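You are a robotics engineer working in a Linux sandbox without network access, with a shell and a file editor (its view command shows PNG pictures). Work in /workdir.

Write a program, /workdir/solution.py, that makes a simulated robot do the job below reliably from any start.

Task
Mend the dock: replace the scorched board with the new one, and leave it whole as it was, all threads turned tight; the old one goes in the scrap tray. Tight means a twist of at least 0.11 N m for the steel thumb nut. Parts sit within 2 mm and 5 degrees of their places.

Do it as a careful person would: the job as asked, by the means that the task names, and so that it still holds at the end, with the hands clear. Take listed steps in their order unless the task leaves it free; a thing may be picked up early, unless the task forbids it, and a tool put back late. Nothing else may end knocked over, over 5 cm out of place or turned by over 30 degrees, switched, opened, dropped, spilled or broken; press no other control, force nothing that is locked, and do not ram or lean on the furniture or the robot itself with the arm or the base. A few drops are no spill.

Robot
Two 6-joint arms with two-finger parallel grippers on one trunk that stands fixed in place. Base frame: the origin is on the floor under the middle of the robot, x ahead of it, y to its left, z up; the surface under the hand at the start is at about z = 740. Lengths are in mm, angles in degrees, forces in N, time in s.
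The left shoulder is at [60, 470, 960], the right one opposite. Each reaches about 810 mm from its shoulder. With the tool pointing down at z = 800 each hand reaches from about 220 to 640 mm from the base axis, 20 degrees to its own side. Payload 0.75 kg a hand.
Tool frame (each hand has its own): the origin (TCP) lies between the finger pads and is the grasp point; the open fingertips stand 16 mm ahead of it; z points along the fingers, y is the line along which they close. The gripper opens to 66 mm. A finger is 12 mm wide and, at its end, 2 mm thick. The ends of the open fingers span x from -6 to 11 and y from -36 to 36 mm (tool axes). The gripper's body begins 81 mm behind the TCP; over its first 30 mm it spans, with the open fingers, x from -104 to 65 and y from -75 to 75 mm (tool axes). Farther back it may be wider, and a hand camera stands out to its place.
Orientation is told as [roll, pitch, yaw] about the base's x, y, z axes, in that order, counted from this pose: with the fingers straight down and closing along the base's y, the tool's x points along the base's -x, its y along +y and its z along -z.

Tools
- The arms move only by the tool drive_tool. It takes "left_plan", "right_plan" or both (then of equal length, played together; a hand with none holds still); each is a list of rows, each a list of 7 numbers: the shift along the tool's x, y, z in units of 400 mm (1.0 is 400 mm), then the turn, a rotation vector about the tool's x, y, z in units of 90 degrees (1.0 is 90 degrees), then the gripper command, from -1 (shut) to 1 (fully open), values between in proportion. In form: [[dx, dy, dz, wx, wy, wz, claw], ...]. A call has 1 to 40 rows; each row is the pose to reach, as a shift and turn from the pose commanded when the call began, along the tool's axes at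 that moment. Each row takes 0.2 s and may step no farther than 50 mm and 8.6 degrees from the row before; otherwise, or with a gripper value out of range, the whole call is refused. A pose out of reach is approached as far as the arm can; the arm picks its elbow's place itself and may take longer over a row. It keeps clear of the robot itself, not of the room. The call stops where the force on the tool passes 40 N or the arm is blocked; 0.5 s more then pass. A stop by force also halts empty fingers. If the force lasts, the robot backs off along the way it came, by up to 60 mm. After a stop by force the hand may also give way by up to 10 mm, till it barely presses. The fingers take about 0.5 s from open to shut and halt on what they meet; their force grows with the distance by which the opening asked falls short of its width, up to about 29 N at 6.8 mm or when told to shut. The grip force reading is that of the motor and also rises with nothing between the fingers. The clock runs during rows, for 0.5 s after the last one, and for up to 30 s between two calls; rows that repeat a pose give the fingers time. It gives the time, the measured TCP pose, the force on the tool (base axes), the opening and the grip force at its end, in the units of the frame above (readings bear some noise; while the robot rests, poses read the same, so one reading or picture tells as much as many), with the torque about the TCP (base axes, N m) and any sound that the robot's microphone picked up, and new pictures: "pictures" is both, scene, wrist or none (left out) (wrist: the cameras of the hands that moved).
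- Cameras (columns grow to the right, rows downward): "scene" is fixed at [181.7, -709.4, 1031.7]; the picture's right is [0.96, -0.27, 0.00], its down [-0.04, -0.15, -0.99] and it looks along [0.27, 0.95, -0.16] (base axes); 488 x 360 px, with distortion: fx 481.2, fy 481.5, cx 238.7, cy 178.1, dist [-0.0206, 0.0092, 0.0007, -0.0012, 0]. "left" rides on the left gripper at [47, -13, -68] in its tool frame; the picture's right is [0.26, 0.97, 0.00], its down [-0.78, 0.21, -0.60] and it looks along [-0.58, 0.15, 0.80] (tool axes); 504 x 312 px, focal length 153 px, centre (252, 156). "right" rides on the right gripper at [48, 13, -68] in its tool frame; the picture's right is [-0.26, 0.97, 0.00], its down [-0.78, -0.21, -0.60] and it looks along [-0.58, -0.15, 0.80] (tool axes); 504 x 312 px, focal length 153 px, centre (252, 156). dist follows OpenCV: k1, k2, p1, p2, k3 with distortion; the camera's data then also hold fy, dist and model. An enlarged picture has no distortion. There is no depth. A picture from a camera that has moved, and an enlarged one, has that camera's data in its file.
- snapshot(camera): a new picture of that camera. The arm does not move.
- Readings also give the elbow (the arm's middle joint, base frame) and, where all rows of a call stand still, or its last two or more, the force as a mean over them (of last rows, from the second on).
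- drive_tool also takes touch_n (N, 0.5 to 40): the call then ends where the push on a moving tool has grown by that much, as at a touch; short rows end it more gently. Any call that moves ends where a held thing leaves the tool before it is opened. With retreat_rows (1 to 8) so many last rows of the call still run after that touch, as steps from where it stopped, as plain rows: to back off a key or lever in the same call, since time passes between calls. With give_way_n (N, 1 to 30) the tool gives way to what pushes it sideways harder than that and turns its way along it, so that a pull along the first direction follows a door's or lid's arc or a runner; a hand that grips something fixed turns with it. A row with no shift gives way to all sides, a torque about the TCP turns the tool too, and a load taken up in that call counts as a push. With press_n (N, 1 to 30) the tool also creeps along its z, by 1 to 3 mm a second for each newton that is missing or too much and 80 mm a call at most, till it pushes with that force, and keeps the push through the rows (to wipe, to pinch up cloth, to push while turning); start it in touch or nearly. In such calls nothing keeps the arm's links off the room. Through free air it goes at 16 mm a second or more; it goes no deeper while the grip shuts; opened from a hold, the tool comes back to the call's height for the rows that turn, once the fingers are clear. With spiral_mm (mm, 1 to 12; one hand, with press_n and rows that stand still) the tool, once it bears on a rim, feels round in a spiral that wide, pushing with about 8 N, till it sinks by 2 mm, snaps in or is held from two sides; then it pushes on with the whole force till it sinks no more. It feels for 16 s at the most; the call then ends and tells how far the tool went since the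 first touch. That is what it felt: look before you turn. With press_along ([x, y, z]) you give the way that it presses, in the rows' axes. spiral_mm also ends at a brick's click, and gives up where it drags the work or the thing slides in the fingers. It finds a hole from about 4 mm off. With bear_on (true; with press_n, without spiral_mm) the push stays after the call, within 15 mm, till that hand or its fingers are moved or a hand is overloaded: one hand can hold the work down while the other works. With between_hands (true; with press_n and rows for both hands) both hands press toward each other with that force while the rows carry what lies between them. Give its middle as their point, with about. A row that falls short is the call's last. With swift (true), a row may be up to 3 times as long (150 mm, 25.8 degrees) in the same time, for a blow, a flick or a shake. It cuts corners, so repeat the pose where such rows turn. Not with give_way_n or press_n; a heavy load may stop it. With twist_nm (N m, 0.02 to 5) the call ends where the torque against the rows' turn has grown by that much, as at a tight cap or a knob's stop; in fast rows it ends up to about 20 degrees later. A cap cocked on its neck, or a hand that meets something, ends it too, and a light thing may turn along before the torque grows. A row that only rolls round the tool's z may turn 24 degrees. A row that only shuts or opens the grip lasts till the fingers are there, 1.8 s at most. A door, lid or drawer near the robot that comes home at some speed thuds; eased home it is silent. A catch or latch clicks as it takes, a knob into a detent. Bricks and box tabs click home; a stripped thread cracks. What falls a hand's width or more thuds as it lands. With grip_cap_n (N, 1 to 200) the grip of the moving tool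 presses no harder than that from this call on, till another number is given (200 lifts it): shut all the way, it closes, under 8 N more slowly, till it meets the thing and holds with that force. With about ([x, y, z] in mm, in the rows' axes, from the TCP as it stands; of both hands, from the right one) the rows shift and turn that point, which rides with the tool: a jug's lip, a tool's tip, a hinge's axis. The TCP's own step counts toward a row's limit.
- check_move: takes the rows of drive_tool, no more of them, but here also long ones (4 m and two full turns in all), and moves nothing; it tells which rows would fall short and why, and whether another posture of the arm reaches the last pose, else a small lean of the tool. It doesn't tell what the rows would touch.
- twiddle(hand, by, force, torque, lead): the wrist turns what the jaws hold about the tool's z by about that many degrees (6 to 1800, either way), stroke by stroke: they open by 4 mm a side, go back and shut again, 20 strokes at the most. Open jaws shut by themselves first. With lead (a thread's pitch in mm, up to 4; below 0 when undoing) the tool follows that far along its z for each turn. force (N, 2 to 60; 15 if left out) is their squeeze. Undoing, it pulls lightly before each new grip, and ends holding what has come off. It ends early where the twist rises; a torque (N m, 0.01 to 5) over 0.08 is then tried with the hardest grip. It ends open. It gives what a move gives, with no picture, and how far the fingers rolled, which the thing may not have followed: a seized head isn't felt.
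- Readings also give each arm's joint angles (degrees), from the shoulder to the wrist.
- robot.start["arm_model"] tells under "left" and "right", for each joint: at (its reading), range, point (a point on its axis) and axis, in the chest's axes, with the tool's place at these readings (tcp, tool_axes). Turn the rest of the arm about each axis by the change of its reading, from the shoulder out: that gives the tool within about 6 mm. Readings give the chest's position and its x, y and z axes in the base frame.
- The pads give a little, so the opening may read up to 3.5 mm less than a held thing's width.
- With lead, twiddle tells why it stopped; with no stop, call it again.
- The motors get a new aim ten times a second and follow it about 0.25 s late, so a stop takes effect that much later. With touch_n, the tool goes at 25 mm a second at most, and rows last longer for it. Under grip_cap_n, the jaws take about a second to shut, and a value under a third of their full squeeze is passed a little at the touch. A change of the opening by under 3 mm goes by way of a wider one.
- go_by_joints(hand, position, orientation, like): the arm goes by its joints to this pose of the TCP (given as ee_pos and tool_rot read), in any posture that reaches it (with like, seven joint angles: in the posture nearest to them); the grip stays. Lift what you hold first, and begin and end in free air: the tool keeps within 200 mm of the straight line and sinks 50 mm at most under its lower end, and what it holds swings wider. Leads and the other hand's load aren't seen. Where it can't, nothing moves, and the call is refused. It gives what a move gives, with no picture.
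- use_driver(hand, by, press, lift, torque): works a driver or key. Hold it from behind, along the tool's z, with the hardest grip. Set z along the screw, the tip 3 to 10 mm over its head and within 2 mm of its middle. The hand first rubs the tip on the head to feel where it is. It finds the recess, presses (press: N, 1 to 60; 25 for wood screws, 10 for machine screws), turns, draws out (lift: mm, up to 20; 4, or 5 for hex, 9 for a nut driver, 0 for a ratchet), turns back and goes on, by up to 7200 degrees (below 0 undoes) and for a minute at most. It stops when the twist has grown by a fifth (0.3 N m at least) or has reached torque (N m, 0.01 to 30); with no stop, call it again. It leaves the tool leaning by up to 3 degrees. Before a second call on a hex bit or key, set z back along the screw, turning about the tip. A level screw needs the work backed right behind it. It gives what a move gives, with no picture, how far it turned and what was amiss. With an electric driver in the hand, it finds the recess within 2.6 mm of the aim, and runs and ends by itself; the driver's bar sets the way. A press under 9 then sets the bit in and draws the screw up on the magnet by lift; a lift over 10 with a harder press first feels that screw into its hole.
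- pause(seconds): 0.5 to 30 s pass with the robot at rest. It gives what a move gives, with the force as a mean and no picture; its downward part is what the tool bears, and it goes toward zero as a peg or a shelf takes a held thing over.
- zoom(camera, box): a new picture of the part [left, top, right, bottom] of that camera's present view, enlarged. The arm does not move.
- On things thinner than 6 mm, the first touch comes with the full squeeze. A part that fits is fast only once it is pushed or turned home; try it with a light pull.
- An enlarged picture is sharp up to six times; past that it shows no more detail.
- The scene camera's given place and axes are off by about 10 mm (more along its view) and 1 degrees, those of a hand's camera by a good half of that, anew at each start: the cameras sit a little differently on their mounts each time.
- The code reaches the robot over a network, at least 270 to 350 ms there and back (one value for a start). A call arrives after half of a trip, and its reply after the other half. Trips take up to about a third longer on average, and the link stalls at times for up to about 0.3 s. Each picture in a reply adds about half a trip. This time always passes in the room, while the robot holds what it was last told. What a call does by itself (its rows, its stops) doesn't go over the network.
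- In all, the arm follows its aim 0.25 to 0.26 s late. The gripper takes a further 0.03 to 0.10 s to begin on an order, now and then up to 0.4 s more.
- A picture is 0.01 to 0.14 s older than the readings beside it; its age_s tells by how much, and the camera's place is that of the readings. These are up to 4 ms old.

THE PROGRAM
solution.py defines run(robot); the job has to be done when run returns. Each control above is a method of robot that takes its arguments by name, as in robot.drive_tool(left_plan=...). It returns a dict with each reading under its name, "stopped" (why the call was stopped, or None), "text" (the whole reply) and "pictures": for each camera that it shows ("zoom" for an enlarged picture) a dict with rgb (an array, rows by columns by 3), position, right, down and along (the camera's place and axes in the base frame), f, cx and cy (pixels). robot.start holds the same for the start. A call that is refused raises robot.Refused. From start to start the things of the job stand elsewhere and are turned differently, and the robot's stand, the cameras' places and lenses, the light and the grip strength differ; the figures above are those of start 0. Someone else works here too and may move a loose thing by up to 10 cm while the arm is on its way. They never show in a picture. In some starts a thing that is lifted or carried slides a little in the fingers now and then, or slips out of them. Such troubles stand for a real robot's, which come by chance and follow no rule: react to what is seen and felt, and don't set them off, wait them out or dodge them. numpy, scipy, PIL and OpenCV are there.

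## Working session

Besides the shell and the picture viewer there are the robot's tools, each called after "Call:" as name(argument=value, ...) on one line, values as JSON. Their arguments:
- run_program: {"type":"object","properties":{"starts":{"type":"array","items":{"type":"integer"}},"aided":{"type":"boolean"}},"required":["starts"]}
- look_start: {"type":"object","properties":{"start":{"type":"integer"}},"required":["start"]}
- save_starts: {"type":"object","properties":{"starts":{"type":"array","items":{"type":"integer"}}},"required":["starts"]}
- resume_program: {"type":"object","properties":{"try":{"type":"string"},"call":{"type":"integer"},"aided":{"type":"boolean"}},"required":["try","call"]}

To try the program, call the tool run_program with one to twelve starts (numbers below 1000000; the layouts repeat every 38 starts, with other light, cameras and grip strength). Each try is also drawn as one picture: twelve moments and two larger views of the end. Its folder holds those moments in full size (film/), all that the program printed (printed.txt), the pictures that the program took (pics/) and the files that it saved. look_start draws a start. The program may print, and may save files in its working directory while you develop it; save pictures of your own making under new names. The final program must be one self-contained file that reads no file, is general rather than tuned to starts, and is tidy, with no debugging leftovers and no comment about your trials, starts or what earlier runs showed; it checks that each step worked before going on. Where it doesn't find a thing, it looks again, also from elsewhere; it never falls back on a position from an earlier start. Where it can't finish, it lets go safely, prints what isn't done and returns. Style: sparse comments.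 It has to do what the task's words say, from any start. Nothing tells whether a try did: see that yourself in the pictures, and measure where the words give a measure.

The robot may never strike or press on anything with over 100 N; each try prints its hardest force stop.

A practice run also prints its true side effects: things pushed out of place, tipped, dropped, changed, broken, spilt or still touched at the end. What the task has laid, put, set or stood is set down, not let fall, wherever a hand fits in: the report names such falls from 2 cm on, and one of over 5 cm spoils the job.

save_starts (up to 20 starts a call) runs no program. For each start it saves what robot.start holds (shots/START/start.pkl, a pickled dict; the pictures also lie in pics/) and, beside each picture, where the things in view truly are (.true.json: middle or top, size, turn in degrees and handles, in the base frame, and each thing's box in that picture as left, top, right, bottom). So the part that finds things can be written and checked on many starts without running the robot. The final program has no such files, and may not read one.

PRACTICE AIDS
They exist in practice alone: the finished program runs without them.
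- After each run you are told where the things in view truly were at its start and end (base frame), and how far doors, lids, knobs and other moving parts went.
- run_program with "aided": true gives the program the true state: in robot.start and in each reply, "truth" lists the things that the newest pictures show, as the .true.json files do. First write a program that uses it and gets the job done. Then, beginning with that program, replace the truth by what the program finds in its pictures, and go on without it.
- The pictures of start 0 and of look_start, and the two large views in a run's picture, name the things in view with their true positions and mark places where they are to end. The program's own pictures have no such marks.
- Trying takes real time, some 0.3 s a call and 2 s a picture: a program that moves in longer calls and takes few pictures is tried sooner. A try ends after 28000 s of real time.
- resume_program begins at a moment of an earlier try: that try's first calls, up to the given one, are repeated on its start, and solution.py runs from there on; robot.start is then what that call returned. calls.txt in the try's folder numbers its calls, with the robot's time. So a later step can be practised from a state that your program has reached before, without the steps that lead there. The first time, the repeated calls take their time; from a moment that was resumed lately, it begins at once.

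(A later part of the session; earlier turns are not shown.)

```bash
cd /workdir; sed -n 1,520p solution.py
```

```text
from collections import namedtuple
from contextlib import suppress

import cv2
import numpy as np
from scipy.ndimage import gaussian_filter1d
from scipy.signal import fftconvolve
from scipy.spatial.transform import Rotation

# ---------------------------------------------------------------- poses (4 x 4, mm and degrees)

X, Y, Z = np.eye(3)
DOWN = np.diag([-1.0, 1.0, -1.0])


def rot(vector):
    return Rotation.from_rotvec(np.asarray(vector, float), degrees=True).as_matrix()


def rotvec(R):
    return Rotation.from_matrix(R[:3, :3]).as_rotvec(degrees=True)


def pose(p=(0, 0, 0), R=None):
    T = np.eye(4)
    T[:3, 3] = p
    if R is not None:
        T[:3, :3] = R[:3, :3]
    return T


def inv(T):
    return pose(-T[:3, :3].T @ T[:3, 3], T[:3, :3].T)


def apply(T, points):
    return np.asarray(points, float) @ T[:3, :3].T + T[:3, 3]


def shifted(T, d):
    return pose(T[:3, 3] + d, T)


def turned(T, vector, about):
    R = rot(vector)
    return pose(about - R @ about, R) @ T


def yaw_of(T):
    return np.degrees(np.arctan2(T[..., 1, 0] - T[..., 0, 1], T[..., 0, 0] + T[..., 1, 1]))


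def tilt_of(T):
    return np.degrees(np.arccos(np.clip(T[2, 2], -1, 1)))


def flat(x, y, z, yaw=0.0):
    x, y, z, yaw = np.broadcast_arrays(x, y, z, np.radians(yaw))
    c, s, nil = np.cos(yaw), np.sin(yaw), 0 * yaw
    rows = [c, -s, nil, x, s, c, nil, y, nil, nil, nil + 1, z, nil, nil, nil, nil + 1]
    return np.stack(rows, axis=-1).reshape(*yaw.shape, 4, 4)


def norm(v):
    return np.linalg.norm(v, axis=-1)


def unit(v):
    return v / np.maximum(norm(v), 1e-9)[..., None]


def wrap(angle, period=360.0):
    return (angle + period / 2) % period - period / 2


def ramp(v, low, high):
    return np.clip((v - low) / (high - low), 0, 1)


# ---------------------------------------------------------------- shapes made of convex solids

TEAL, GREEN, YELLOW, RED, BLUE, BLACK, STEEL, GREY, TABLE, HIDDEN = range(10)
HUES = {TEAL: (184, 22), GREEN: (135, 26), YELLOW: (45, 18), RED: (0, 16), BLUE: (225, 24)}


def ring(x0, x1, y0, y1, z, cut=0.0):
    if not cut:
        return np.array([(x0, y0, z), (x1, y0, z), (x1, y1, z), (x0, y1, z)], float)
    return np.array([(x0 + cut, y0, z), (x1 - cut, y0, z), (x1, y0 + cut, z), (x1, y1 - cut, z),
                     (x1 - cut, y1, z), (x0 + cut, y1, z), (x0, y1 - cut, z), (x0, y0 + cut, z)], float)


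def circle(x, y, r, z, n=20):
    a = np.arange(n) * 2 * np.pi / n
    r = r * (1 + (np.pi / n) ** 2 / 3)
    return np.c_[x + r * np.cos(a), y + r * np.sin(a), np.full(n, float(z))]


def box(colour, x, y, length, width, z0, z1, cut=0.0, edges="outline"):
    span = (x - length / 2, x + length / 2, y - width / 2, y + width / 2)
    return colour, ring(*span, z0, cut), ring(*span, z1, cut), edges


def cylinder(colour, x, y, r, z0, z1, r_top=None, edges="outline", n=20):
    return colour, circle(x, y, r, z0, n), circle(x, y, r_top or r, z1, n), edges


class Shape:
    """Solids (colour, lower ring, upper ring, edges); the edges to fit are its outline, its upper rim or none."""

    def __init__(self, solids):
        planes, self.first, ends, faces, owner, kind = [], [], [], [], [], []
        for k, (_, low, high, edges) in enumerate(solids):
            n, f = len(low), len(planes)
            middle = (low.mean(0) + high.mean(0)) / 2
            after = np.roll(np.arange(n), -1)
            normals = np.vstack([np.cross(low, low[after]).sum(0), np.cross(high, high[after]).sum(0),
                                 np.cross(high[after] - low, high - low[after])])
            points = np.vstack([low.mean(0), high.mean(0), (low + high + low[after] + high[after]) / 4])
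            normals = unit(normals) * np.sign(((points - middle) * normals).sum(1))[:, None]
            planes += list(np.c_[normals, (normals * points).sum(1)])
            self.first.append(f)
            outline = edges == "outline"
            for i, j in enumerate(after):
                ends += [(low[i], low[j]), (high[i], high[j]), (low[j], high[j])]
                faces += [(f, f + 2 + i), (f + 1, f + 2 + i), (f + 2 + i, f + 2 + j)]
                kind += [(outline, False), (outline, edges == "rim"), (outline, False)]
                owner += [k] * 3
        self.planes, self.ends, self.faces = np.array(planes), np.array(ends), np.array(faces)
        self.owner, self.kind = np.array(owner), np.array(kind)
        self.colours = np.array([s[0] for s in solids])
        self.tops = np.array([s[2].mean(0) for s in solids])
        self.hulls = [np.vstack(s[1:3]) for s in solids]
        self.points = self.ends[self.kind.any(1)].reshape(-1, 3) if self.kind.any() else self.hulls[0]
        self.middle = (self.points.min(0) + self.points.max(0)) / 2

    def cast(self, eye, rays):
        """Distance and number of the first solid that each ray meets."""
        slope = (rays @ self.planes[:, :3].T).astype(np.float32)
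        slope[slope == 0] = 1e-9
        t = (self.planes[:, 3] - self.planes[:, :3] @ eye).astype(np.float32) / slope
        enter = np.maximum.reduceat(np.where(slope < 0, t, 0), self.first, axis=1)
        leave = np.minimum.reduceat(np.where(slope > 0, t, np.inf), self.first, axis=1)
        enter[enter >= leave] = np.inf
        return enter.min(1), enter.argmin(1)

    def contour(self, eye, spacing):
        """Edge number and place along it for points on the edges that show from eye."""
        front = (self.planes[:, :3] @ eye > self.planes[:, 3])[self.faces]
        shown = np.flatnonzero(self.kind[:, 0] & (front[:, 0] != front[:, 1]) | self.kind[:, 1] & front[:, 0])
        size = norm(unit(self.ends[shown, 0] - eye) - unit(self.ends[shown, 1] - eye)) + 1e-9
        total = np.cumsum(size)
        at = np.arange(spacing / 2, total[-1] if len(total) else 0, spacing)
        k = np.searchsorted(total, at)
        return shown[k], 1 - (total[k] - at) / size[k]

    def at(self, edge, t):
        return self.ends[edge, 0] + (self.ends[edge, 1] - self.ends[edge, 0]) * t[:, None]


# ---------------------------------------------------------------- pictures and fitting shapes to them


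def camera_pose(picture):
    axes = np.c_[picture["right"], picture["down"], picture["along"]]
    return pose(picture["position"], Rotation.from_matrix(axes).as_matrix())


def white_of(rgb):
    pixels = cv2.blur(rgb, (5, 5))[::4, ::4].reshape(-1, 3).astype(float)
    top, low = pixels.max(1), pixels.min(1)
    plain = (top - low < 0.3 * top) & (top < 250)
    if plain.sum() < 50:
        return np.full(3, 170.0)
    return np.median(pixels[plain & (top >= np.percentile(top[plain], 75))], axis=0)


class View:
    """A picture; cam is the camera's pose in the frame that the bodies are given in."""

    def __init__(self, picture, cam, tint=None, shrink=1):
        self.cam, self.f, self.gain = cam, picture["f"] / shrink, shrink
        self.centre = np.array([picture["cx"], picture["cy"]]) / shrink - 0.5
        self.size = np.array(picture["rgb"].shape[1::-1]) // shrink
        white = white_of(picture["rgb"])
        self.tint = white / white.mean() if tint is None else tint
        self.rgb = cv2.resize((picture["rgb"] / self.tint).astype(np.float32), None, fx=1 / shrink, fy=1 / shrink,
                              interpolation=cv2.INTER_AREA)
        self.level = max(white.mean(), 60.0)
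        smooth = cv2.GaussianBlur(self.rgb, (0, 0), 0.7)
        hue, saturation, value = cv2.split(cv2.cvtColor(smooth, cv2.COLOR_RGB2HSV))
        vivid = ramp(saturation * value / (value + 12), 0.09, 0.3)
        self.colour = [(vivid * ramp(np.abs(wrap(hue - h)), 1.4 * w, 0.7 * w)).astype(np.float32)
                       for h, w in HUES.values()]
        self.light = np.log(smooth.mean(2) + 8)
        self.warmth = np.log((smooth[..., 0] + 25) / (smooth[..., 2] + 25))

    def project(self, points):
        c = (np.asarray(points, float) - self.cam[:3, 3]) @ self.cam[:3, :3]
        return self.centre + self.f * c[..., :2] / np.maximum(c[..., 2:], 1.0)

    def rays(self, pixels):
        d = (np.asarray(pixels, float) - self.centre) / self.f
        return unit(np.concatenate([d, np.ones_like(d[..., :1])], axis=-1)) @ self.cam[:3, :3].T

    def on_plane(self, pixels, z):
        rays = self.rays(pixels)
        return self.cam[:3, 3] + rays * (z - self.cam[2, 3]) / np.minimum(rays[..., 2:], -0.05)

    def inside(self, pixels, margin=0):
        return ((pixels >= margin) & (pixels <= self.size - 1 - margin)).all(-1)

    def cast(self, bodies, pixels):
        """Distance, colour, body and solid that the models show at these pixels."""
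        rays = self.rays(pixels)
        depth, colour = np.full(len(rays), np.inf), np.full(len(rays), TABLE)
        body, solid = np.full(len(rays), -1), np.full(len(rays), -1)
        for b, (shape, T) in enumerate(bodies):
            d, k = shape.cast(apply(inv(T), self.cam[:3, 3]), rays @ T[:3, :3])
            near = d < depth
            depth[near], colour[near], body[near], solid[near] = d[near], shape.colours[k[near]], b, k[near]
        return depth, colour, body, solid

    def patches(self, colour, z):
        """Middle, length, width and direction of each patch of a colour, taken to lie at this height."""
        mask = cv2.morphologyEx((self.colour[colour] > 0.4).astype(np.uint8), cv2.MORPH_CLOSE, np.ones((5, 5)))
        for outline in cv2.findContours(mask, cv2.RETR_EXTERNAL, cv2.CHAIN_APPROX_NONE)[0]:
            if cv2.contourArea(outline) > 40:
                middle, size, yaw = cv2.minAreaRect(self.on_plane(outline[:, 0], z)[:, :2].astype(np.float32))
                yield np.array(middle), max(size), min(size), yaw + 90 * (size[1] > size[0])

    def rings(self, middle, z, radii):
        """Strength and place of the clearest few sets of circles with these radii, near middle and at this height."""
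        steps = 0.7 * np.arange(-190, 191)
        grid = np.stack(np.meshgrid(middle[0] + steps, middle[1] + steps, z), axis=-1)[:, :, 0]
        down, across = np.gradient(cv2.GaussianBlur(sample(self.light, self.project(grid)), (0, 0), 0.8))
        slope, spoke = (across + 1j * down) ** 2, steps[176:-176] + 1j * steps[176:-176, None]
        slope /= np.abs(slope) + 1e-4
        weight = sum(np.exp(-(np.abs(spoke) - r) ** 2 / 0.5) / np.sqrt(r) for r in radii)
        score = fftconvolve(slope, weight / weight.sum() * np.exp(-2j * np.angle(spoke)), "same").real
        peaks = (score == cv2.dilate(score, np.ones((21, 21)))) & (score > 0.25)
        return sorted(zip(score[peaks], grid[peaks]), key=lambda peak: -peak[0])[:4]

    def against_teal(self, body, point):
        """Where this point of a steel body lies, by the outline round it on a teal ground, and the likeness."""
        pixel = self.project(point)
        reach = int(4 * self.f / norm(point - self.cam[:3, 3]))
        window = np.mgrid[-reach:reach + 1, -reach:reach + 1].T
        outline = np.isfinite(self.cast([body], pixel + window.reshape(-1, 2))[0]).reshape(window.shape[:2])
        likeness = cv2.matchTemplate(self.warmth, outline.astype(np.float32), cv2.TM_CCOEFF_NORMED)
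        _, best, _, corner = cv2.minMaxLoc(likeness)
        return self.on_plane(np.add(corner, reach), point[2]), best

    def plain_areas(self):
        """A number for each connected area that is light and has neither colour nor edges; 0 elsewhere."""
        light = cv2.GaussianBlur(self.light, (0, 0), 1.0)
        plain = (np.hypot(*np.gradient(light)) < 0.025) & (np.max(self.colour, axis=0) < 0.4)
        plain &= light > np.log(0.3 * self.level + 8)
        return cv2.connectedComponents(cv2.erode(plain.astype(np.uint8), np.ones((3, 3))), connectivity=4)[1]


def sample(image, pixels):
    pixels = pixels.astype(np.float32)
    return cv2.remap(image, pixels[..., 0], pixels[..., 1], cv2.INTER_LINEAR, borderMode=cv2.BORDER_REPLICATE)


class Edges:
    """The visible edge points of a body in a view, with the colours to expect on their two sides."""

    def __init__(self, view, shape, T, others, spacing=4.0):
        self.view = view
        eye = apply(inv(T), view.cam[:3, 3])
        edge, t = shape.contour(eye, spacing / view.f)
        pixel = view.project(apply(T, shape.at(edge, t)))
        keep = view.inside(pixel, 4)
        edge, t, pixel = edge[keep], t[keep], pixel[keep]
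        points = shape.at(edge, t)
        along = unit(view.project(apply(T, shape.at(edge, t + 0.01))) - pixel)
        normal = np.c_[-along[:, 1], along[:, 0]]
        n = len(edge)
        offsets = np.array([-2.5, -0.7, 0.7, 2.5])[:, None, None] * normal
        found = view.cast([(shape, T)] + others, (pixel + offsets).reshape(-1, 2))
        depth, colour, body, solid = (a.reshape(4, n) for a in found)
        own = (body == 0) & (solid == shape.owner[edge])
        covered = ~own & (depth < norm(points - eye) - 1.5 - 3 * norm(points - eye) / view.f)
        same = (colour[1] == colour[2]) & ~(own[1] & own[2]) & (colour[1] != STEEL)
        keep = (own[1] | own[2]) & ~covered[1:3].any(0) & ~(covered & (body > 0)).any(0)
        keep &= ~same & (colour != HIDDEN).all(0)
        self.points, self.pixel, self.normal = points[keep], pixel[keep], normal[keep]
        self.sides = np.where(colour[1] == colour[2], colour[::3], colour[1:3])[:, keep]
        top = view.project(apply(T, shape.tops[shape.owner[edge[keep]]]))
        self.inward = np.sign(((top - self.pixel) * self.normal).sum(1))
        self.weight = np.where((self.sides == TEAL).all(0), 0.25, 1.0)

    def strength(self, reach):
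        """How well each place across each edge point suits it, and the picture's gradient there."""
        view = self.view
        steps = np.arange(-reach - 2, reach + 3)
        line = self.pixel[:, None] + self.normal[:, None] * steps[None, :, None]
        along = (self.normal[:, ::-1] * (1.3, -1.3))[:, None]

        def read(image, rows=slice(None)):
            return sum(sample(image, line[rows] + k * along[rows]) for k in (-1, 0, 1)) / 3

        rgb = read(view.rgb)
        gradient = norm(gaussian_filter1d(rgb, 0.8, axis=1, order=1))[:, 2:-2]
        contrast = view.gain * gradient / (rgb.mean(2)[:, 2:-2] + 30)
        a, b = self.sides
        match = np.zeros_like(gradient)
        for c, image in enumerate(view.colour):
            rows = np.flatnonzero((a == c) != (b == c))
            if len(rows):
                m = read(image, rows)
                step = (m[:, :-4] - m[:, 4:]) * np.where(a[rows] == c, 1, -1)[:, None]
                match[rows] = np.maximum(match[rows], ramp(step, 0.05, 0.6))
        light, warmth = read(view.light), read(view.warmth)
        step, hue_step = (view.gain * (v[:, 4:] - v[:, :-4]) for v in (light, warmth))
        plain = (a >= BLACK) & (b >= BLACK)
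        either_way = np.where(plain & ((a == STEEL) | (b == STEEL)), 1.0, 0.3)
        match[plain] = ramp(step * np.sign(b - a)[:, None], 0.03, 0.35)[plain]
        match[a == b] = ramp(step * self.inward[:, None] + 0.7 * np.abs(hue_step), 0.03, 0.25)[a == b]
        match = np.maximum(match, ramp(np.hypot(step, 0.7 * hue_step), 0.03, 0.25) * either_way[:, None])
        return (match * contrast / (contrast + 0.04)).astype(np.float32), gradient

    def search(self, reach):
        """The offset of the best place across each edge point, and its quality."""
        score, g = self.strength(reach + 1)
        left, mid, right = g[:, :-2], g[:, 1:-1], g[:, 2:]
        steps = np.arange(-reach, reach + 1)
        score = score[:, 1:-1] * (mid >= left) * (mid > right)
        k = (score * (1 - 0.4 * (steps / reach) ** 2)).argmax(1)
        rows = np.arange(len(k))
        left, mid, right = left[rows, k], mid[rows, k], right[rows, k]
        fine = np.clip(0.5 * (right - left) / np.maximum(2 * mid - left - right, 1e-6), -0.5, 0.5)
        return steps[k] + fine, score[rows, k]

    def across(self, T, pixels):
        return ((self.view.project(apply(T, self.points)) - pixels) * self.normal).sum(1)


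class Fit:
    """A pose; score is the share of edge points found, support that share in the worst held direction."""

    def __init__(self, T, score=0.0, support=0.0):
        self.T, self.score, self.support = T, score, support

    @property
    def merit(self):
        return (2 * self.score + self.support) / 3


class Fitter:
    """Lays the edges of a body on those of some views; doubt is in mm and degrees along the body's axes."""

    def __init__(self, views, shapes, T, others, doubt, pivot=None):
        self.views, self.shapes, self.prior, self.others = views, shapes, T, list(others)
        self.doubt = np.asarray(doubt, float)
        self.pivot = shapes[0].middle if pivot is None else np.asarray(pivot, float)

    def moved(self, T, d):
        return T @ pose(d[:3]) @ turned(np.eye(4), d[3:], self.pivot)

    def edges(self, T, spacing):
        found = [Edges(view, shape, T, self.others, spacing) for view, shape in zip(self.views, self.shapes)]
        return [e for e in found if len(e.pixel) >= 10]

    def slopes(self, T, edges):
        return np.stack([np.concatenate([e.across(self.moved(T, d * 0.01), e.pixel) for e in edges]) / 0.01
                         for d in np.eye(6)], axis=1)

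    def guesses(self, T, doubt):
        """Distinct poses within the doubt that suit the pictures, best first."""
        edges = self.edges(T, 5.0)
        if not edges:
            return []
        J = (self.slopes(T, edges) * doubt).astype(np.float32)
        reach = int(np.clip(1.3 * np.percentile(norm(J), 80), 5, 110))
        strength = np.vstack([e.strength(reach)[0] * e.weight[:, None] for e in edges], dtype=np.float32)
        rng = np.random.default_rng(0)
        swarm, step = rng.uniform(-1, 1, (30, 80, 6)), 0.3
        for width in np.geomspace(max(1.0, reach / 7), 1.0, 6):
            table = gaussian_filter1d(cv2.dilate(strength, np.ones((1, 2 * int(width) + 1))), width, axis=1)
            column = np.clip(np.rint(J @ swarm.reshape(-1, 6).T.astype(np.float32)).astype(int) + reach, 0, 2 * reach)
            total = np.take_along_axis(table, column, axis=1).mean(0).reshape(len(swarm), -1)
            total *= 1 - 0.02 * (swarm ** 2).sum(2)
            best = swarm[np.arange(len(swarm)), total.argmax(1)][np.argsort(-total.max(1))]
            swarm = best[:, None] + step * rng.normal(size=(len(best), 40, 6)) * np.linspace(0, 1, 40)[:, None] ** 0.3
            step *= 0.65
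        kept = []
        for d in best:
            if all(np.percentile(np.abs(J @ (d - other)), 85) > 4 for other in kept):
                kept.append(d)
        return [self.moved(T, d * doubt) for d in kept]

    def refine(self, T, reaches, spread):
        pull = 1.0 / np.asarray(spread, float) ** 2
        for reach in reaches:
            edges = self.edges(T, 5.0 if reach > 2 else 3.0)
            if not edges:
                return Fit(T)
            offsets, qualities = zip(*(e.search(reach) for e in edges))
            targets = [e.pixel + e.normal * offset[:, None] for e, offset in zip(edges, offsets)]
            quality, r, J = np.concatenate(qualities), -np.concatenate(offsets), self.slopes(T, edges)
            trust = np.concatenate([e.weight for e in edges])
            for width in (1.3, 0.9, 0.7, 0.6):
                weight = trust * quality * np.clip(1 - (r / (width * reach)) ** 2, 0, 1) ** 2 / reach ** 2
                away = inv(self.prior) @ T
                away = np.r_[apply(away, self.pivot) - self.pivot, rotvec(away)]
                normal = J.T @ (J * weight[:, None]) + np.diag(pull)
                T = self.moved(T, -np.linalg.solve(normal, J.T @ (weight * r) + pull * away))
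                r = np.concatenate([e.across(T, target) for e, target in zip(edges, targets)])
        good = (np.abs(r) < 1.3) & (quality > 0.15)
        J = J[:, :2] * np.sqrt(trust)[:, None]
        held, whole = J[good].T @ J[good], J.T @ J + 1e-3 * np.eye(2)
        found = Fit(T, np.average(good, weights=trust), np.linalg.eigvals(np.linalg.solve(whole, held)).real.min())
        return found

    def best(self, spread=None):
        best = Fit(self.prior)
        for start in (*self.guesses(self.prior, self.doubt)[:4], self.prior, None):
            near, part, count = (best.T, 2, 4) if start is None else (start, 3, 1)
            for T in self.guesses(near, self.doubt / part)[:count]:
                found = self.refine(T, (6, 4, 3, 2), self.doubt if spread is None else spread)
                best = max(best, found, key=lambda f: f.merit)
                if best.merit > 0.95:
                    return best
        return best


# ---------------------------------------------------------------- the parts, measured in their own frames

TIP, PAD_X, KNUCKLE = 16.0, 3.8, ((-26, 4), (15, 6), (24, 22), (24, 42), (-26, 42))
STUDS, STUD_TOP, PIN_TOP = (50.0, -55.0), 36.3, 12.7
DOCK_HEIGHT, COVER_TOP, BOARD_SEAT, TRAY_FLOOR = 12.0, 27.0, 5.0, 4.0
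NUT_HEIGHT, NUT_RADII, THREAD, PITCH = 10.5, (7.5, 2.7), 4.8, 0.8


def fingers(gap):
    def section(z, side, extra=0.0):
        h = TIP - z
        r = ring(PAD_X - 4.97 - 0.3606 * h, PAD_X + 4.97 + 0.1185 * h,
                 gap / 2 - 0.1 + 0.1 * h, gap / 2 + 1.61 + 0.4503 * h + extra, z)
        r[2:, 0] += (0.074 * h, -0.074 * h)
        return r * (1, side, 1)

    solids = []
    for side in (-1, 1):
        knuckle = np.array([(x, side * (gap / 2 + y), -40) for x, y in KNUCKLE])
        solids += [(BLACK, section(-22, side), section(TIP, side), "outline"),
                   (HIDDEN, section(-40, side, 2), section(-22, side), "none"),
                   (HIDDEN, knuckle - 18 * Z, knuckle, "none")]
    return Shape(solids)


def cover_solids():
    solids = [(TEAL, ring(-64.9, 64.9, -27.95, 27.95, 0.8), ring(-64.9, 64.9, -27.8, 27.8, COVER_TOP), "rim")]
    for k in (-1, 1):
        solids += [box(BLACK, -2.5, 4.05 + k * 10.5, 70, 3, 27, 32.9),
                   box(BLACK, -2.5 + k * 33.5, 4.05, 3, 24, 27, 32.9)]
    return solids + [box(YELLOW, 6 * k - 11.5, 4.05, 2.6, 7.5, 27, 28.3) for k in range(4)]


def stud_solids(x):
    return [cylinder(STEEL, x, 0, 2.5, 24, STUD_TOP - 1), cylinder(STEEL, x, 0, 2.5, STUD_TOP - 1, STUD_TOP, 1.52)]


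def base_solids():
    solids = [box(TABLE, 0, 0, 129.8, 55.8, -7, 0, 1.2, "rim"), box(GREY, 0, 0, 154, 82, -12, -7, 2.5, "none")]
    for x in STUDS:
        solids += [cylinder(STEEL, x, 0, 2.95, 0, 24)] + stud_solids(x)
    for x in (-35, 35):
        solids += [cylinder(STEEL, x, 15, 1.9, 5, 10), cylinder(STEEL, x, 15, 1.9, 10, PIN_TOP, 0.8)]
    return solids


def board_solids(scorched):
    solids = [box(GREEN, 0, 0, 82, 42, 0, 1.6, 0.8), box(BLACK, 0, 0, 21.9, 13.8, 1.6, 14.8)]
    for x in (-35, 35):
        solids += [cylinder(YELLOW, x, 15, 3.67, 1.6, 1.62, edges="rim"),
                   cylinder(STEEL, x, 15, 2.35, 1.6, 1.64, edges="rim")]
    for y in (0, -12):
        solids += [cylinder(BLUE, -24, y, 4.5, 1.6, 12.3, edges="none"),
                   cylinder(STEEL, -24, y, 3.85, 12.3, 12.4, edges="rim")]
    if scorched:
        return solids + [box(BLACK, 0, 0, 12.6, 19.7, 1.6, 15.2), box(BLACK, 24, -1, 34, 26, 1.6, 1.61, 4, "none")]
    return solids + [box(YELLOW, 0, 0, 12.6, 19.7, 1.6, 15.2), box(BLACK, 25, -3, 9.9, 9.9, 1.6, 3.9)]


NUT = Shape([cylinder(STEEL, 0, 0, NUT_RADII[0], 0, NUT_HEIGHT, edges="rim"),
             cylinder(STEEL, 0, 0, NUT_RADII[1], NUT_HEIGHT, NUT_HEIGHT + 0.02, edges="rim")])
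STUD = Shape(stud_solids(0))
COVER = Shape(cover_solids() + [cylinder(BLACK, x, 0, 3.16, 27, 27.02, edges="rim") for x in STUDS])
FITTED_COVER = Shape(cover_solids() + [cylinder(HIDDEN, x, 0, 9, 27, 44, edges="none") for x in STUDS])
BASE = Shape(base_solids())
NEW_BOARD, OLD_BOARD = Shape(board_solids(False)), Shape(board_solids(True))
TRAY = Shape([box(RED, 0, 0, 124.9, 84.7, 2, 19.5, 4)])

# The fingertips' height on a part, the pads' offset, the opening round it and on it, the height over
# its seat at which it meets its pins or studs, and its holes for them.
Hold = namedtuple("Hold", "height offset opening gap entry holes")
BOARD_HOLD = Hold(4.5, PAD_X, 32, 18.9, PIN_TOP - BOARD_SEAT, [(-35, 15, 0), (35, 15, 0)])
COVER_HOLD = Hold(14.0, PAD_X, 66, 54.9, STUD_TOP - 24, [(x, 0, 24) for x in STUDS])
NUT_HOLD = Hold(3.5, 2.0, 26, 13.5, STUD_TOP - COVER_TOP - THREAD, [(0, 0, 0)])


# ---------------------------------------------------------------- one arm and its camera

LINK, WRIST, REACH, TRUNK_FRONT, TRUNK_TOP = 302.9, 200.0, 586.0, 182.0, 851.0
BULK = np.array([(x, y, -90) for x in (-25, 25) for y in (-76, 76)] + [(60, 0, -100), (60, 0, -74)], float)
MOTOR = np.array([(-108, y, -107) for y in (-22, 22)], float)


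class Failure(Exception):
    """A step did not work."""


class Chain:
    """The six joints of an arm, in the frame of its readings."""

    def __init__(self, start, name):
```

```bash
cd /workdir; sed -n 520,1120p solution.py
```

```text
    def __init__(self, start, name):
        model, used = start["arm_model"][name], [0, 1, 3, 4, 5, 6]
        self.home = np.array(model["at"])[used]
        self.points = np.array(model["point"])[used] + start["chest position"]
        self.axes = unit(np.array(model["axis"])[used])
        self.tool = pose(np.add(model["tcp"], start["chest position"]),
                         Rotation.from_matrix(np.transpose(model["tool_axes"])).as_matrix())

    def links(self, q):
        T = [np.eye(4)]
        for R, point in zip(rot(self.axes * (q - self.home)[:, None]), self.points):
            T.append(T[-1] @ pose(point - R @ point, R))
        return T

    def forward(self, q):
        return self.links(q)[-1] @ self.tool

    def jacobian(self, q, point):
        links = self.links(q)
        axes = np.array([L[:3, :3] @ a for L, a in zip(links, self.axes)])
        levers = point - np.array([apply(L, p) for L, p in zip(links, self.points)])
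        return np.vstack([np.radians(np.cross(axes, levers)).T, axes.T])

    def solve(self, T, q):
        for _ in range(60):
            here = self.forward(q)
            miss = np.r_[T[:3, 3] - here[:3, 3], rotvec(T @ inv(here))]
            if np.abs(miss).max() < 1e-3 and q[2] > 15 and q[4] > 5:
                return np.r_[q[:5], np.clip(wrap(q[5]), -173, 173)]
            step = np.linalg.lstsq(self.jacobian(q, here[:3, 3]), miss, rcond=None)[0]
            q = q + step / max(1.0, np.abs(step).max() / 20)
        raise Failure("a pose is out of reach")


class Arm:
    """Poses are the readings, corrected by what the hand's camera has seen of level things."""

    def __init__(self, robot, name):
        self.robot, self.name, self.reply = robot, name, robot.start
        self.side = 1 if name == "left" else -1
        self.chain = Chain(robot.start, name)
        self.shoulder = self.chain.points[1]
        self.reading, self.offset, self.skew = self.read(), np.zeros(3), np.eye(3)
        self.corrections, self.first_skews = {}, {}
        self.goal, self.opening = self.reading, 66.0
        self.command, self.wanted, self.way, self.lag = self.joints, self.joints, np.zeros(6), np.zeros(6)
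        self.adrift = True
        picture = robot.start["pictures"][name]
        self.mount = self.given_mount = inv(self.reading) @ camera_pose(picture)
        self.lens, self.tint = View(picture, self.mount), None
        self.load, self.held = None, None

    def get(self, key):
        return np.array(self.reply[f"{self.name}_{key}"], float)

    def read(self):
        R = Rotation.from_euler("xyz", self.get("tool_rot"), degrees=True).as_matrix()
        return pose(self.get("ee_pos"), R @ DOWN)

    @property
    def joints(self):
        return self.chain.solve(self.reading, np.delete(self.get("joint angles"), 2))

    @property
    def T(self):
        return self.as_true(self.reading)

    @property
    def gap(self):
        return float(self.get("finger_gap"))

    def as_true(self, T):
        return pose(T[:3, 3] + self.offset, self.skew @ T[:3, :3])

    def as_read(self, T):
        return pose(T[:3, 3] - self.offset, self.skew.T @ T[:3, :3])

    def adopt(self, offset, skew):
        goal = self.as_read(self.goal)
        self.offset, self.skew = offset, skew
        self.goal = self.as_true(goal)

    def correct(self, T):
        """Take T as the hand's true pose now."""
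        self.adopt((T - self.reading)[:3, 3], T[:3, :3] @ self.reading[:3, :3].T)

    def bearing(self, T):
        away = T[..., :3, 3] - self.offset - self.shoulder
        return np.degrees(np.arctan2(away[..., 1], away[..., 0]))

    def strain(self, T, slack=0.0):
        """How awkward these poses are for the arm; infinite where it cannot take them."""
        closing, along = T[..., :3, 1] @ self.skew, T[..., :3, 2] @ self.skew
        wrist = T[..., :3, 3] - self.offset - WRIST * along - self.shoulder
        reach, across = norm(wrist), unit(np.cross(Z, wrist))
        bend = np.sqrt(np.maximum(LINK ** 2 - reach ** 2 / 4, 0))[..., None]
        hinge = np.cross(unit(wrist / 2 + bend * np.cross(across, unit(wrist))), along)
        roll = np.degrees(np.arccos(np.clip((unit(hinge) * closing).sum(-1), -1, 1)))
        bulk, motor = (points @ np.swapaxes(T[..., :3, :3], -1, -2) @ self.skew + T[..., None, :3, 3] - self.offset
                       - (TRUNK_FRONT, 0, TRUNK_TOP) for points in (BULK, MOTOR))
        room = np.minimum(bulk[..., 0].min(-1), np.maximum(motor[..., 0], 3 * motor[..., 2]).min(-1))
        able = (reach < REACH + slack) & (reach > 200) & (room > -slack)
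        able &= ((hinge * across).sum(-1) > 0.3) & (roll < 165 + slack)
        return np.where(able, ramp(reach, 520, REACH) ** 2 + ramp(room, 40, 0) / 2 + reach / 1000 + roll / 400, np.inf)

    def call(self, control, **arguments):
        try:
            self.reply = getattr(self.robot, control)(**arguments)
        except self.robot.Refused as refusal:
            self.start_afresh()
            raise Failure(f"a move of the {self.name} arm was refused ({refusal})")
        self.reading = self.read()

    def start_afresh(self):
        self.goal, self.wanted, self.way, self.lag = self.T, self.joints, np.zeros(6), np.zeros(6)
        self.command, self.adrift = self.wanted + self.lead(self.wanted), True

    def anchor(self):
        """Make the commanded pose known, by an absolute move to where the hand is."""
        self.start_afresh()
        T = self.chain.forward(self.command)
        angles = Rotation.from_matrix(T[:3, :3] @ DOWN).as_euler("xyz", degrees=True)
        self.call("go_by_joints", hand=self.name, position=T[:3, 3].tolist(), orientation=angles.tolist(),
                  like=np.insert(self.command, 2, 0).tolist())
        self.adrift = False

    def lead(self, q):
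        """How far the joints' commands must run ahead to make up for weight and friction."""
        load = norm((apply(self.chain.forward(q), -WRIST * Z) - self.shoulder)[:2]) / 500
        return self.lag + (0, -1.09 * load, -0.5, 0, 0, 0) + self.way * (0.1, 0.84 * load, 0.28, 0.1, 0.12, 0.25)

    def play(self, legs, **options):
        """Go through legs (joints, opening or None, rows at least); True if the twist asked for ended them."""
        path = []
        for end, opening, least in legs:
            self.opening = self.opening if opening is None else opening
            change = end - self.wanted
            n = int(np.ceil(max(least, np.abs(change[[0, 3, 4, 5]]).sum() / 23, np.abs(change[:5]).max() / 5)))
            for k in range(1, n + 1):
                self.way = np.clip(self.way + change / n / (0.4, 0.25, 0.6, 1, 1, 1), -1, 1)
                q = self.wanted + change * k / n
                path.append((q + self.lead(q), self.opening))
            self.wanted = end
        for k in range(0, len(path), 40):
            part, origin = path[k:k + 40], inv(self.chain.forward(self.command))
            steps = [(origin @ self.chain.forward(q), opening) for q, opening in part]
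            rows = [[float(v) for v in (*d[:3, 3] / 400, *rotvec(d) / 90, np.clip(opening / 33 - 1, -1, 1))]
                    for d, opening in steps]
            self.command = part[-1][0]
            self.call("drive_tool", **{f"{self.name}_plan": rows}, swift=True, **options)
            if self.reply["stopped"] or "out of reach" in self.reply["text"]:
                self.start_afresh()
                if "twist_nm" in options and "torque" in str(self.reply["stopped"]):
                    return True
                raise Failure(f"the {self.name} arm fell short ({self.reply['stopped']})")
        return False

    def follow(self, legs, opening=None, **options):
        """Go through legs (pose, mm a row)."""
        q, here, plan = self.wanted, self.goal, []
        for T, step in legs:
            q = self.chain.solve(self.as_read(T), q)
            plan.append((q, opening, max(1.0, norm(T[:3, 3] - here[:3, 3]) / step)))
            here = T
        self.goal = here
        return self.play(plan, **options)

    def move(self, T, step=30.0, opening=None):
        self.follow([(T, step)], opening)

    def grip(self, opening, **options):
        self.play([(self.wanted, opening, 2)], **options)

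    def arc(self, T, point, angles, plumb):
        """Poses turned round a point of the hand by waist and wrist alone, about the plumb line or the hand's axis."""
        T, used = self.as_read(T), [0, 3, 5]
        middle, pivot = self.chain.solve(T, self.wanted), apply(T, point)
        J = self.chain.jacobian(middle, pivot)
        rates = np.linalg.lstsq(np.vstack([J[:3], self.skew @ J[3:]])[:, used], np.r_[0, 0, 0, Z], rcond=None)[0]
        for angle in angles:
            q = middle.copy()
            q[used] += angle * (rates if plumb else self.side * Z)
            q[[0, 4]] += np.linalg.solve(J[:2, [0, 4]], (pivot - apply(self.chain.forward(q), point))[:2])
            yield self.as_true(self.chain.forward(q))

    def error(self, points=TIP * Z):
        return apply(self.goal, points) - apply(self.T, points)

    def trim(self, sideways=0.5, height=0.5):
        """Make up for part of the present error with the waist, the shoulder and the wrist."""
        used = [0, 1, 4, 5]
        J = self.chain.jacobian(self.wanted, apply(self.reading, TIP * Z))[np.ix_([0, 1, 2, 5], used)]
        miss = np.r_[self.error(), rotvec(self.goal @ inv(self.T))[2]] * (sideways, sideways, height, sideways)
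        self.lag[used] = np.clip(self.lag[used] + np.linalg.solve(J, miss), -2.5, 2.5)

    def settle(self, within, points=TIP * Z, height=np.inf):
        """Nudge the hand till these points of it are that near to their goal, sideways and in height."""
        for _ in range(12):
            error = self.error()
            level = abs(error[2]) < height
            if level and norm(self.error(points)[..., :2]).max() < within:
                return
            self.trim(min(0.5, 0.8 / norm(error[:2])), 0.0 if level else 0.35)
            self.way[1] = -0.1 if level else -0.7 * np.sign(error[2])
            self.play([(self.wanted, None, 1)])
        if norm(self.error(points)[..., :2]).max() > within + 2 or abs(self.error()[2]) > height + 2:
            raise Failure(f"something holds the {self.name} hand off its place")

    def descend(self, poses):
        """Go slowly through these poses, making up for part of the error before each."""
        for T in poses:
            self.trim(0.35, 0.5)
            self.move(T, 3.0)

    def lower(self, T, heights):
        """Go down through these heights over T till something bears the hand; True if it does."""
        free, force = -np.inf, np.inf
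        for height in heights:
            free, force = max(free, min(self.error()[2], 1)), min(force, self.get("contact_force")[2])
            self.move(shifted(T, height * Z), 1.0)
            short = free - self.error()[2]
            if short > 3.5 or short > 1.2 and self.get("contact_force")[2] > max(5, force + 3):
                return True
        return False

    def drag(self, way, length):
        """Swing the hand from the wrist, this far along what bears it or till it sinks; True if it does."""
        start, top = self.goal, self.T[2, 3]
        for _ in range(int(length) + 5):
            self.move(turned(self.goal, np.degrees(np.cross(way, Z)) / WRIST, apply(self.goal, -WRIST * Z)), 0.5)
            if self.T[2, 3] < top - 1.2:
                return True
            if (self.T - start)[:3, 3] @ way > length:
                break
            self.goal = shifted(self.goal, -max(0.0, self.error()[2] + 2.2) * Z)
        return False

    def draw_up(self, by):
        """Raise the hand in short steps, keeping it right over the place where it is."""
        top, stray = self.T[2, 3] + by, self.error() * (1, 1, 0)
        self.trim(1.0, 0.0)
        self.goal = shifted(self.goal, -stray)
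        for _ in range(int(by) + 4):
            if self.T[2, 3] < top:
                self.trim(0.6, 0.0)
                self.move(shifted(self.goal, 2 * Z), 1.0)

    def lift(self, top, beyond=0.8):
        """Raise the hand till it truly is at this height."""
        for _ in range(5):
            if self.T[2, 3] < top:
                self.move(shifted(self.goal, (top - self.T[2, 3] + beyond) * Z), 1.2 + beyond)

    def ease(self, by):
        """Stop pushing: take this much of the error off the goal."""
        self.goal = shifted(self.goal, -by)
        self.wanted, self.way[1] = self.chain.solve(self.as_read(self.goal), self.wanted), 0.0
        self.play([(self.wanted, None, 1)])

    def bodies(self, T, opening=None):
        hand = [(fingers(opening or self.gap), T)]
        return hand + [(self.load.shape, T @ self.held)] if self.load else hand

    def vantage(self, points, near, opening=None):
        """The pose, level with the one given, from which the camera best sees these points."""
        steps = np.arange(-200, 201, 20)
        shifts = np.array([(x, y, 0) for x in steps for y in steps], float)
        shifts = shifts[np.isfinite(self.strain(np.array([shifted(near, d) for d in shifts]), 8))]
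        if not len(shifts):
            raise Failure(f"the {self.name} hand cannot get near enough to look")
        self.lens.cam = near @ self.mount
        pixels = self.lens.project(points - shifts[:, None]).reshape(-1, 2)
        shown = self.lens.inside(pixels, 4)
        shown[shown] = np.isinf(self.lens.cast(self.bodies(near, opening), pixels[shown])[0])
        return shifted(near, shifts[np.argmax(shown.reshape(len(shifts), -1).mean(1) - norm(shifts) / 400)])

    def shoot(self, points=None, margin=8.0):
        """A picture of these points, enlarged as far as they allow."""
        self.lens.cam = self.T @ self.mount
        size = self.lens.size.astype(float)
        low, high = np.zeros(2), size
        if points is not None:
            pixels = self.lens.project(points)
            low, high = np.clip(pixels.min(0) - margin, 0, size), np.clip(pixels.max(0) + margin, 0, size)
        half = size / 2 * np.clip(((high - low) / size).max(), 1 / 6, 1)
        middle = np.clip((low + high) / 2, half, size - half)
        reply = self.robot.zoom(camera=self.name, box=[float(v) for v in (*(middle - half), *(middle + half))])
        picture = reply["pictures"]["zoom"]
        self.reading = camera_pose(picture) @ inv(self.given_mount)
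        detail = 0 if points is None else picture["f"] / norm(np.mean(points, axis=0) - self.lens.cam[:3, 3])
        shrink = 2 if detail > 4.5 and np.ptp(points, axis=0).max() < 30 else 1
        return View(picture, self.T @ self.mount, self.tint, shrink)

    def see(self, shape, T, doubt, others=(), view=None, spread=None, in_hand=False):
        """Fit a body that should lie near T."""
        if view is None:
            scale = self.lens.f / norm(apply(T, shape.middle) - (self.T @ self.mount)[:3, 3])
            view = self.shoot(apply(T, shape.points), 3 + 1.3 * scale * doubt[0])
        hand = self.bodies(self.T)
        if in_hand:
            T = hand.pop()[1]
        found = Fitter([view], [shape], T, [*hand, *others], doubt).best(spread)
        return found

    def calibrate(self):
        """Find how the camera sits on the hand, from the outline of the fingers at two openings."""
        views, shapes = [], []
        for opening in (34, 62):
            self.grip(opening)
            views.append(self.shoot(apply(self.T, [(4, -38, 30), (4, 38, 30), (-5, 0, -15)]), 14))
            views[-1].cam = self.mount
            shapes.append(fingers(self.gap))
        best = Fit(np.eye(4))
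        for start in np.vstack([np.zeros(3), 6 * np.eye(3), -6 * np.eye(3)]):
            found = Fitter(views, shapes, pose(start), (), (7, 7, 7, 0.5, 0.5, 0.5), self.mount[:3, 3]).best()
            best = max(best, found, key=lambda f: f.merit)
            if best.merit > 0.85:
                break
        if best.merit > 0.6:
            self.mount, self.tint = inv(best.T) @ self.mount, views[-1].tint
        return best.merit > 0.85


# ---------------------------------------------------------------- where things are

TABLE_TOP, CARRY = 740.0, 808.0
ROUGH, FINE = np.array([12, 12, 6, 1.5, 1.5, 5]), np.array([4, 4, 2, 0.4, 0.4, 1.5])
CELL = 4.0
CELLS = np.array([[(x, y, TABLE_TOP) for y in np.arange(-400, 460, CELL)] for x in np.arange(150, 750, CELL)])


class Moved(Failure):
    """A part has been found away from its known place."""


class Hopeless(Failure):
    """Trying again would not help."""


class Part:
    """size is length, width and height; outline the height at which its colour shows."""

    def __init__(self, name, shape, colour, size, outline, seat=None, hold=None):
        self.name, self.shape, self.colour, self.size, self.outline = name, shape, colour, size, outline
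        self.seat, self.hold, self.fitted, self.T = seat, hold, seat is not None, None
        self.round = size[0] == size[1]

    def area(self, T, margin=0.0, z=None):
        x, y = ((s / 2 + margin) * np.linspace(-1, 1, 7) for s in self.size[:2])
        return apply(T, [(a, b, self.outline if z is None else z) for a in x for b in y])

    def covers(self, T, points, margin=0.0):
        return (np.abs(apply(inv(T), points)[..., :2]) < np.divide(self.size[:2], 2) + margin).all(-1)


class Scene:
    """What the cameras of the hands have found out; one arm at a time is over the table."""

    def __init__(self, robot):
        self.arms, self.arm = [Arm(robot, "right"), Arm(robot, "left")], None
        self.base = Part("dock base", BASE, None, (130, 56, STUD_TOP), 0, np.eye(4))
        self.cover = Part("cover", COVER, TEAL, (130, 56, 33), 22, np.eye(4), COVER_HOLD)
        self.old = Part("scorched board", OLD_BOARD, GREEN, (82, 42, 15), 1.6, pose(BOARD_SEAT * Z), BOARD_HOLD)
        self.new = Part("new board", NEW_BOARD, GREEN, (82, 42, 15), 1.6, pose(BOARD_SEAT * Z), BOARD_HOLD)
        self.tray = Part("scrap tray", TRAY, RED, (125, 85, 20), 15)
        self.nuts = [Part("thumb nut", NUT, None, (15, 15, NUT_HEIGHT), 5, pose((x, 0, COVER_TOP)), NUT_HOLD)
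                     for x in STUDS]
        self.parts = [self.base, self.cover, self.old, self.new, self.tray, *self.nuts]
        self.new.fitted = False
        self.free = np.zeros(CELLS.shape[:2], bool)

    @property
    def face(self):
        return self.cover if self.cover.fitted else self.base

    def put_dock(self, T):
        for part in self.parts:
            if part.fitted:
                part.T = T @ part.seat

    def resting(self, but=None):
        return [p for p in self.parts if p.T is not None and p is not but and p is not self.arm.load]

    def around(self, part, T=None):
        T = part.T if T is None else T
        unseen = [p for p in (self.old, self.new) if p.fitted and self.cover.fitted]
        return [(p.shape, p.T) for p in self.resting(part) if p not in unseen and norm((p.T - T)[:3, 3]) < 130
                and not (p is self.tray and p.covers(p.T, T[:3, 3]))]

    def park(self, arm):
        if arm.adrift:
            arm.anchor()
        arm.lag[:] = 0
        arm.move(pose((280, arm.side * 400, 980), DOWN), 70, 66)

    def use(self, arm):
        if self.arm not in (None, arm):
            self.rise()
            self.park(self.arm)
        self.arm = arm

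    def aloft(self, T):
        """This pose of the hand, raised till the fingers and what they hold clear everything."""
        low = apply(T, TIP * Z)[2] - 8
        if self.arm.load:
            low = self.arm.load.area(T @ self.arm.held, z=0)[:, 2].min()
        return shifted(T, max(0.0, CARRY - low) * Z)

    def rise(self):
        arm = self.arm
        top = self.aloft(arm.goal)
        climb = (top - arm.goal)[2, 3]
        if climb > 4:
            arm.follow([(shifted(arm.goal, min(climb / 2, 20) * Z), 4), (top, 8)])
        if arm.adrift:
            arm.anchor()

    def travel(self, T, opening=None):
        self.rise()
        self.arm.lag[:] = 0
        self.arm.move(self.aloft(T), 20 if self.arm.load else 40, opening)

    def recall(self, part):
        """Take up the correction that the arm last had at this part."""
        known = self.arm.corrections
        self.arm.adopt(*known[part if part in known and not part.fitted else self.base])

    def look(self, part, doubts):
        """Find a part near its known place, and take the hand's height and slant from it."""
        arm, found = self.arm, Fit(None)
        shape = FITTED_COVER if part is self.cover and part.fitted else part.shape
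        for doubt in np.multiply(doubts, (1, 1, 0.3, 0.03, 0.03, 0.01) if part.round else 1):
            if found.merit < 0.8:
                fit = arm.see(shape, part.T, doubt, self.around(part))
                if fit.merit > found.merit and tilt_of(inv(part.T) @ fit.T) < 2 + 2 * doubt[3]:
                    found = fit
        if found.merit < (0.4 if part.round else 0.6):
            return False
        rest = flat(*found.T[:2, 3], part.T[2, 3], yaw_of(found.T @ inv(part.T))) @ pose(R=part.T)
        hand = rest @ inv(found.T) @ arm.T
        back = (arm.T - hand)[:3, 3] * (1, 1, 0)
        arm.correct(shifted(hand, back))
        part.T = shifted(rest, back)
        if part is self.face:
            self.put_dock(part.T)
        arm.corrections[self.base if part is self.face else part] = arm.offset, arm.skew
        return True

    def sight(self, part, *doubts):
        """Look at a part; where it has gone from its place, find it and give up the present step."""
        if self.look(part, doubts):
            return
        if part is self.base:
            raise Failure(f"the {part.name} could not be made out")
        self.find(part)
        raise Moved(f"the {part.name} was not where it had been")

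    def visit(self, part, near, opening=None):
        """Look at a part from beside this pose of the hand."""
        self.rise()
        self.recall(part)
        near = self.aloft(near)
        near[2, 3] = max(near[2, 3], part.T[2, 3] + part.outline + 0.6 * part.size[0])
        self.travel(self.arm.vantage(part.area(part.T, 10), near, opening), opening)
        self.sight(part, ROUGH, 2 * ROUGH)

    def identify(self, part, starts, doubt, view):
        """The best fit of a part from any of these poses; yellow tape tells the new board from the old."""
        best = Fit(None)
        for T in starts:
            found = self.arm.see(part.shape, T, doubt, (), view, np.multiply(doubt, (4, 4, 4, 1.7, 1.7, 2)))
            red, green, blue = sample(view.rgb, view.project(apply(found.T, ring(-4, 4, -6, 6, 15)))[None])[0].mean(0)
            yellow = green - blue > 0.3 * red + 3
            if found.merit > best.merit and (part.colour != GREEN or yellow == (part is self.new)):
                best = found
        return best

    def spot(self, part, view, fallen=False):
        """Pick a part out of a wide view; a fallen one may lie aslant on something else."""
        z, least = (TABLE_TOP + DOCK_HEIGHT, 0.8) if part.fitted else (TABLE_TOP, 0.8 if part.hold else 0.7)
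        best = Fit(None)
        for middle, length, width, yaw in view.patches(part.colour, z + part.outline):
            near = min(norm(middle - arm.shoulder[:2]) for arm in self.arms) < (690 if part.fitted else 800)
            near = near if part.T is None else norm(middle - part.T[:2, 3]) < 180
            if not (near and 0.7 < length / part.size[0] < 1.5 and 0.6 < width / part.size[1] < 1.9):
                continue
            close = self.arm.shoot(part.area(flat(*middle, z, yaw), 22), 4)
            starts = flat(*middle, z, yaw + np.array((0, 180) if part.hold else (0,)))
            found = self.identify(part, starts, (10, 10, 10, 3, 3, 10), close)
            if fallen and found.merit < 0.88:
                nearer = unit(close.cam[:3, 3] - starts[0, :3, 3])
                starts = [shifted(T, k * nearer) @ pose(R=rot(tilt)) for T in starts for k in (14, 36)
                          for tilt in (0 * X, 20 * X, -20 * X, 16 * Y, -16 * Y)]
                found = max(found, self.identify(part, starts, (10, 10, 12, 11, 9, 10), close), key=lambda f: f.merit)
            if found.merit > best.merit and (fallen or tilt_of(found.T) < 10):
                best = found
        if best.merit < least:
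            return False
        if part.colour == GREEN and self.tray.T is not None:
            z += TRAY_FLOOR * self.tray.covers(self.tray.T, best.T[:3, 3], -15)
        aslant, raised = fallen and tilt_of(best.T) > 3.5, fallen and best.T[2, 3] > z + 5
        part.T = best.T if aslant else flat(*best.T[:2, 3], best.T[2, 3] if raised else z, yaw_of(best.T))
        if part.fitted:
            self.put_dock(part.T)
        return True

    def spot_nut(self, nut):
        """Look for a nut round its known place: on the table, in the tray or on the cover."""
        arm, cover = self.arm, self.cover
        view = arm.shoot(circle(*nut.T[:2, 3], 110, TABLE_TOP))
        twin = next(other for other in self.nuts if other is not nut)
        for z in (TABLE_TOP, cover.T[2, 3] + COVER_TOP):
            for _, top in view.rings(nut.T[:2, 3], z + NUT_HEIGHT, NUT_RADII):
                if norm((top - twin.T[:3, 3])[:2]) < 14 or cover.covers(cover.T, top) != (z > TABLE_TOP):
                    continue
                T = flat(*top[:2], z + TRAY_FLOOR * self.tray.covers(self.tray.T, top))
                found = arm.see(NUT, T, (5, 5, 5, 0.1, 0.1, 0.01), self.around(nut, T))
                on_dock = self.base.covers(self.base.T, top, (36, 14))
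                alone = not on_dock and not any(other.covers(other.T, top, 8) for other in self.resting(nut))
                if found.merit > (0.55 if alone else 0.72):
                    nut.T = flat(*found.T[:2, 3], (found.T if on_dock else T)[2, 3])
                    return True
        return False

    def overviews(self, arm, more=False):
        self.use(arm)
        places = [(430, 130, 0, 14), (290, 130, 0, 0)]
        if more:
            places += [(380, 280, -80, 0), (380, 120, -80, 10), (240, 250, 0, 0), (480, 250, 0, 22)]
        for x, y, yaw, lean in places:
            self.travel(flat(x, arm.side * y, 1020, arm.side * yaw) @ pose(R=rot(-lean * Y) @ DOWN), 66)
            yield arm.shoot()

    def over(self, T, height):
        """A pose of the hand above this place, leaning as far as its reach demands."""
        lean = np.clip((norm((T[:3, 3] - self.arm.shoulder)[:2]) - 520) / 5, 0, 28)
        return flat(*T[:3, 3], self.arm.bearing(T)) @ pose(height * Z, rot(-lean * Y) @ DOWN)

    def vantages_near(self, T):
        yield self.rise()
        for shift in (0 * X, 60 * Y, -60 * Y, 60 * X, -60 * X):
            side = shifted(T, shift)
            yield self.travel(self.arm.vantage(circle(*side[:2, 3], 70, TABLE_TOP), self.over(side, 140)))

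    def find(self, part):
        """Look for a part round its last known place, and then from high above."""
        if part.T is not None:
            for _ in self.vantages_near(part.T):
                if self.spot_nut(part) if part.round else self.spot(part, self.arm.shoot(), part.hold is not None):
                    part.fitted = self.is_seated(part)
                    self.arm.corrections[part] = self.arm.offset, self.arm.skew
                    return self.put_dock(self.base.T)
        if self.arm.load:
            raise Failure(f"the {part.name} is not in sight")
        for arm in () if part.round else sorted(self.arms, key=lambda a: a is not self.arm):
            if any(self.spot(part, view) for view in self.overviews(arm, more=True)):
                return
        raise Hopeless(f"the {part.name} is nowhere to be seen")

    def is_seated(self, part):
        if part.seat is None:
            return False
        off = inv(self.base.T @ part.seat) @ part.T
        return bool(norm(off[:2, 3]) < 7 and (part.round or off[2, 3] < 3.5 and norm(rotvec(off)) < 3.5))

    def register(self, arm):
        """Correct an arm's readings at the dock, so that both arms agree on its place."""
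        cover, known = self.cover, self.base.T if any(a.corrections for a in self.arms) else None
        self.travel(arm.vantage(cover.area(cover.T, 25), self.over(cover.T, 200), 66), 66)
        self.spot(cover, arm.shoot())
        self.sight(cover, np.array([12, 12, 25, 6, 6, 6]), np.array([35, 35, 25, 6, 6, 6]))
        near, looks = arm.vantage(cover.area(cover.T, 10), self.over(cover.T, 115)), []
        for T in (shifted(near, 70 * arm.side * Y), near):
            self.travel(T)
            self.sight(cover, ROUGH, 2 * ROUGH)
            looks.append([complex(*arm.T[:2, 3]), complex(*cover.T[:2, 3])])
        # The cover seems to move with the hand as far as the hand's heading is misread.
        went, drift = np.diff(looks, axis=0)[0]
        heading = turned(np.eye(4), np.angle(went / (went - drift), deg=True) * Z, arm.T[:3, 3])
        dock = heading @ cover.T if known is None else pose(known[:3, 3], heading @ cover.T)
        arm.correct(dock @ inv(cover.T) @ arm.T)
        arm.corrections[self.base] = arm.offset, arm.skew
        self.put_dock(dock)

    def table_in(self, view, seed):
        """The cells that this view shows as bare table, of one piece with the seed."""
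        pixels = view.project(CELLS)
        column, row = np.rint(np.clip(pixels, 0, view.size - 1)).astype(int).transpose(2, 0, 1)
        area = view.plain_areas()[row, column] * view.inside(pixels)
        for _ in range(2):
            votes = np.bincount(area[seed], minlength=2)[1:]
            table = (area == votes.argmax() + 1) & (votes.max() > 30)
            area = cv2.connectedComponents(cv2.morphologyEx(table.astype(np.uint8), cv2.MORPH_OPEN, np.ones((5, 5))))[1]
        return table

    def survey(self):
        for arm in self.arms[::-1]:
            self.park(arm)
        for arm in self.arms:
            self.use(arm)
            for y in (240, 120, 0):
```

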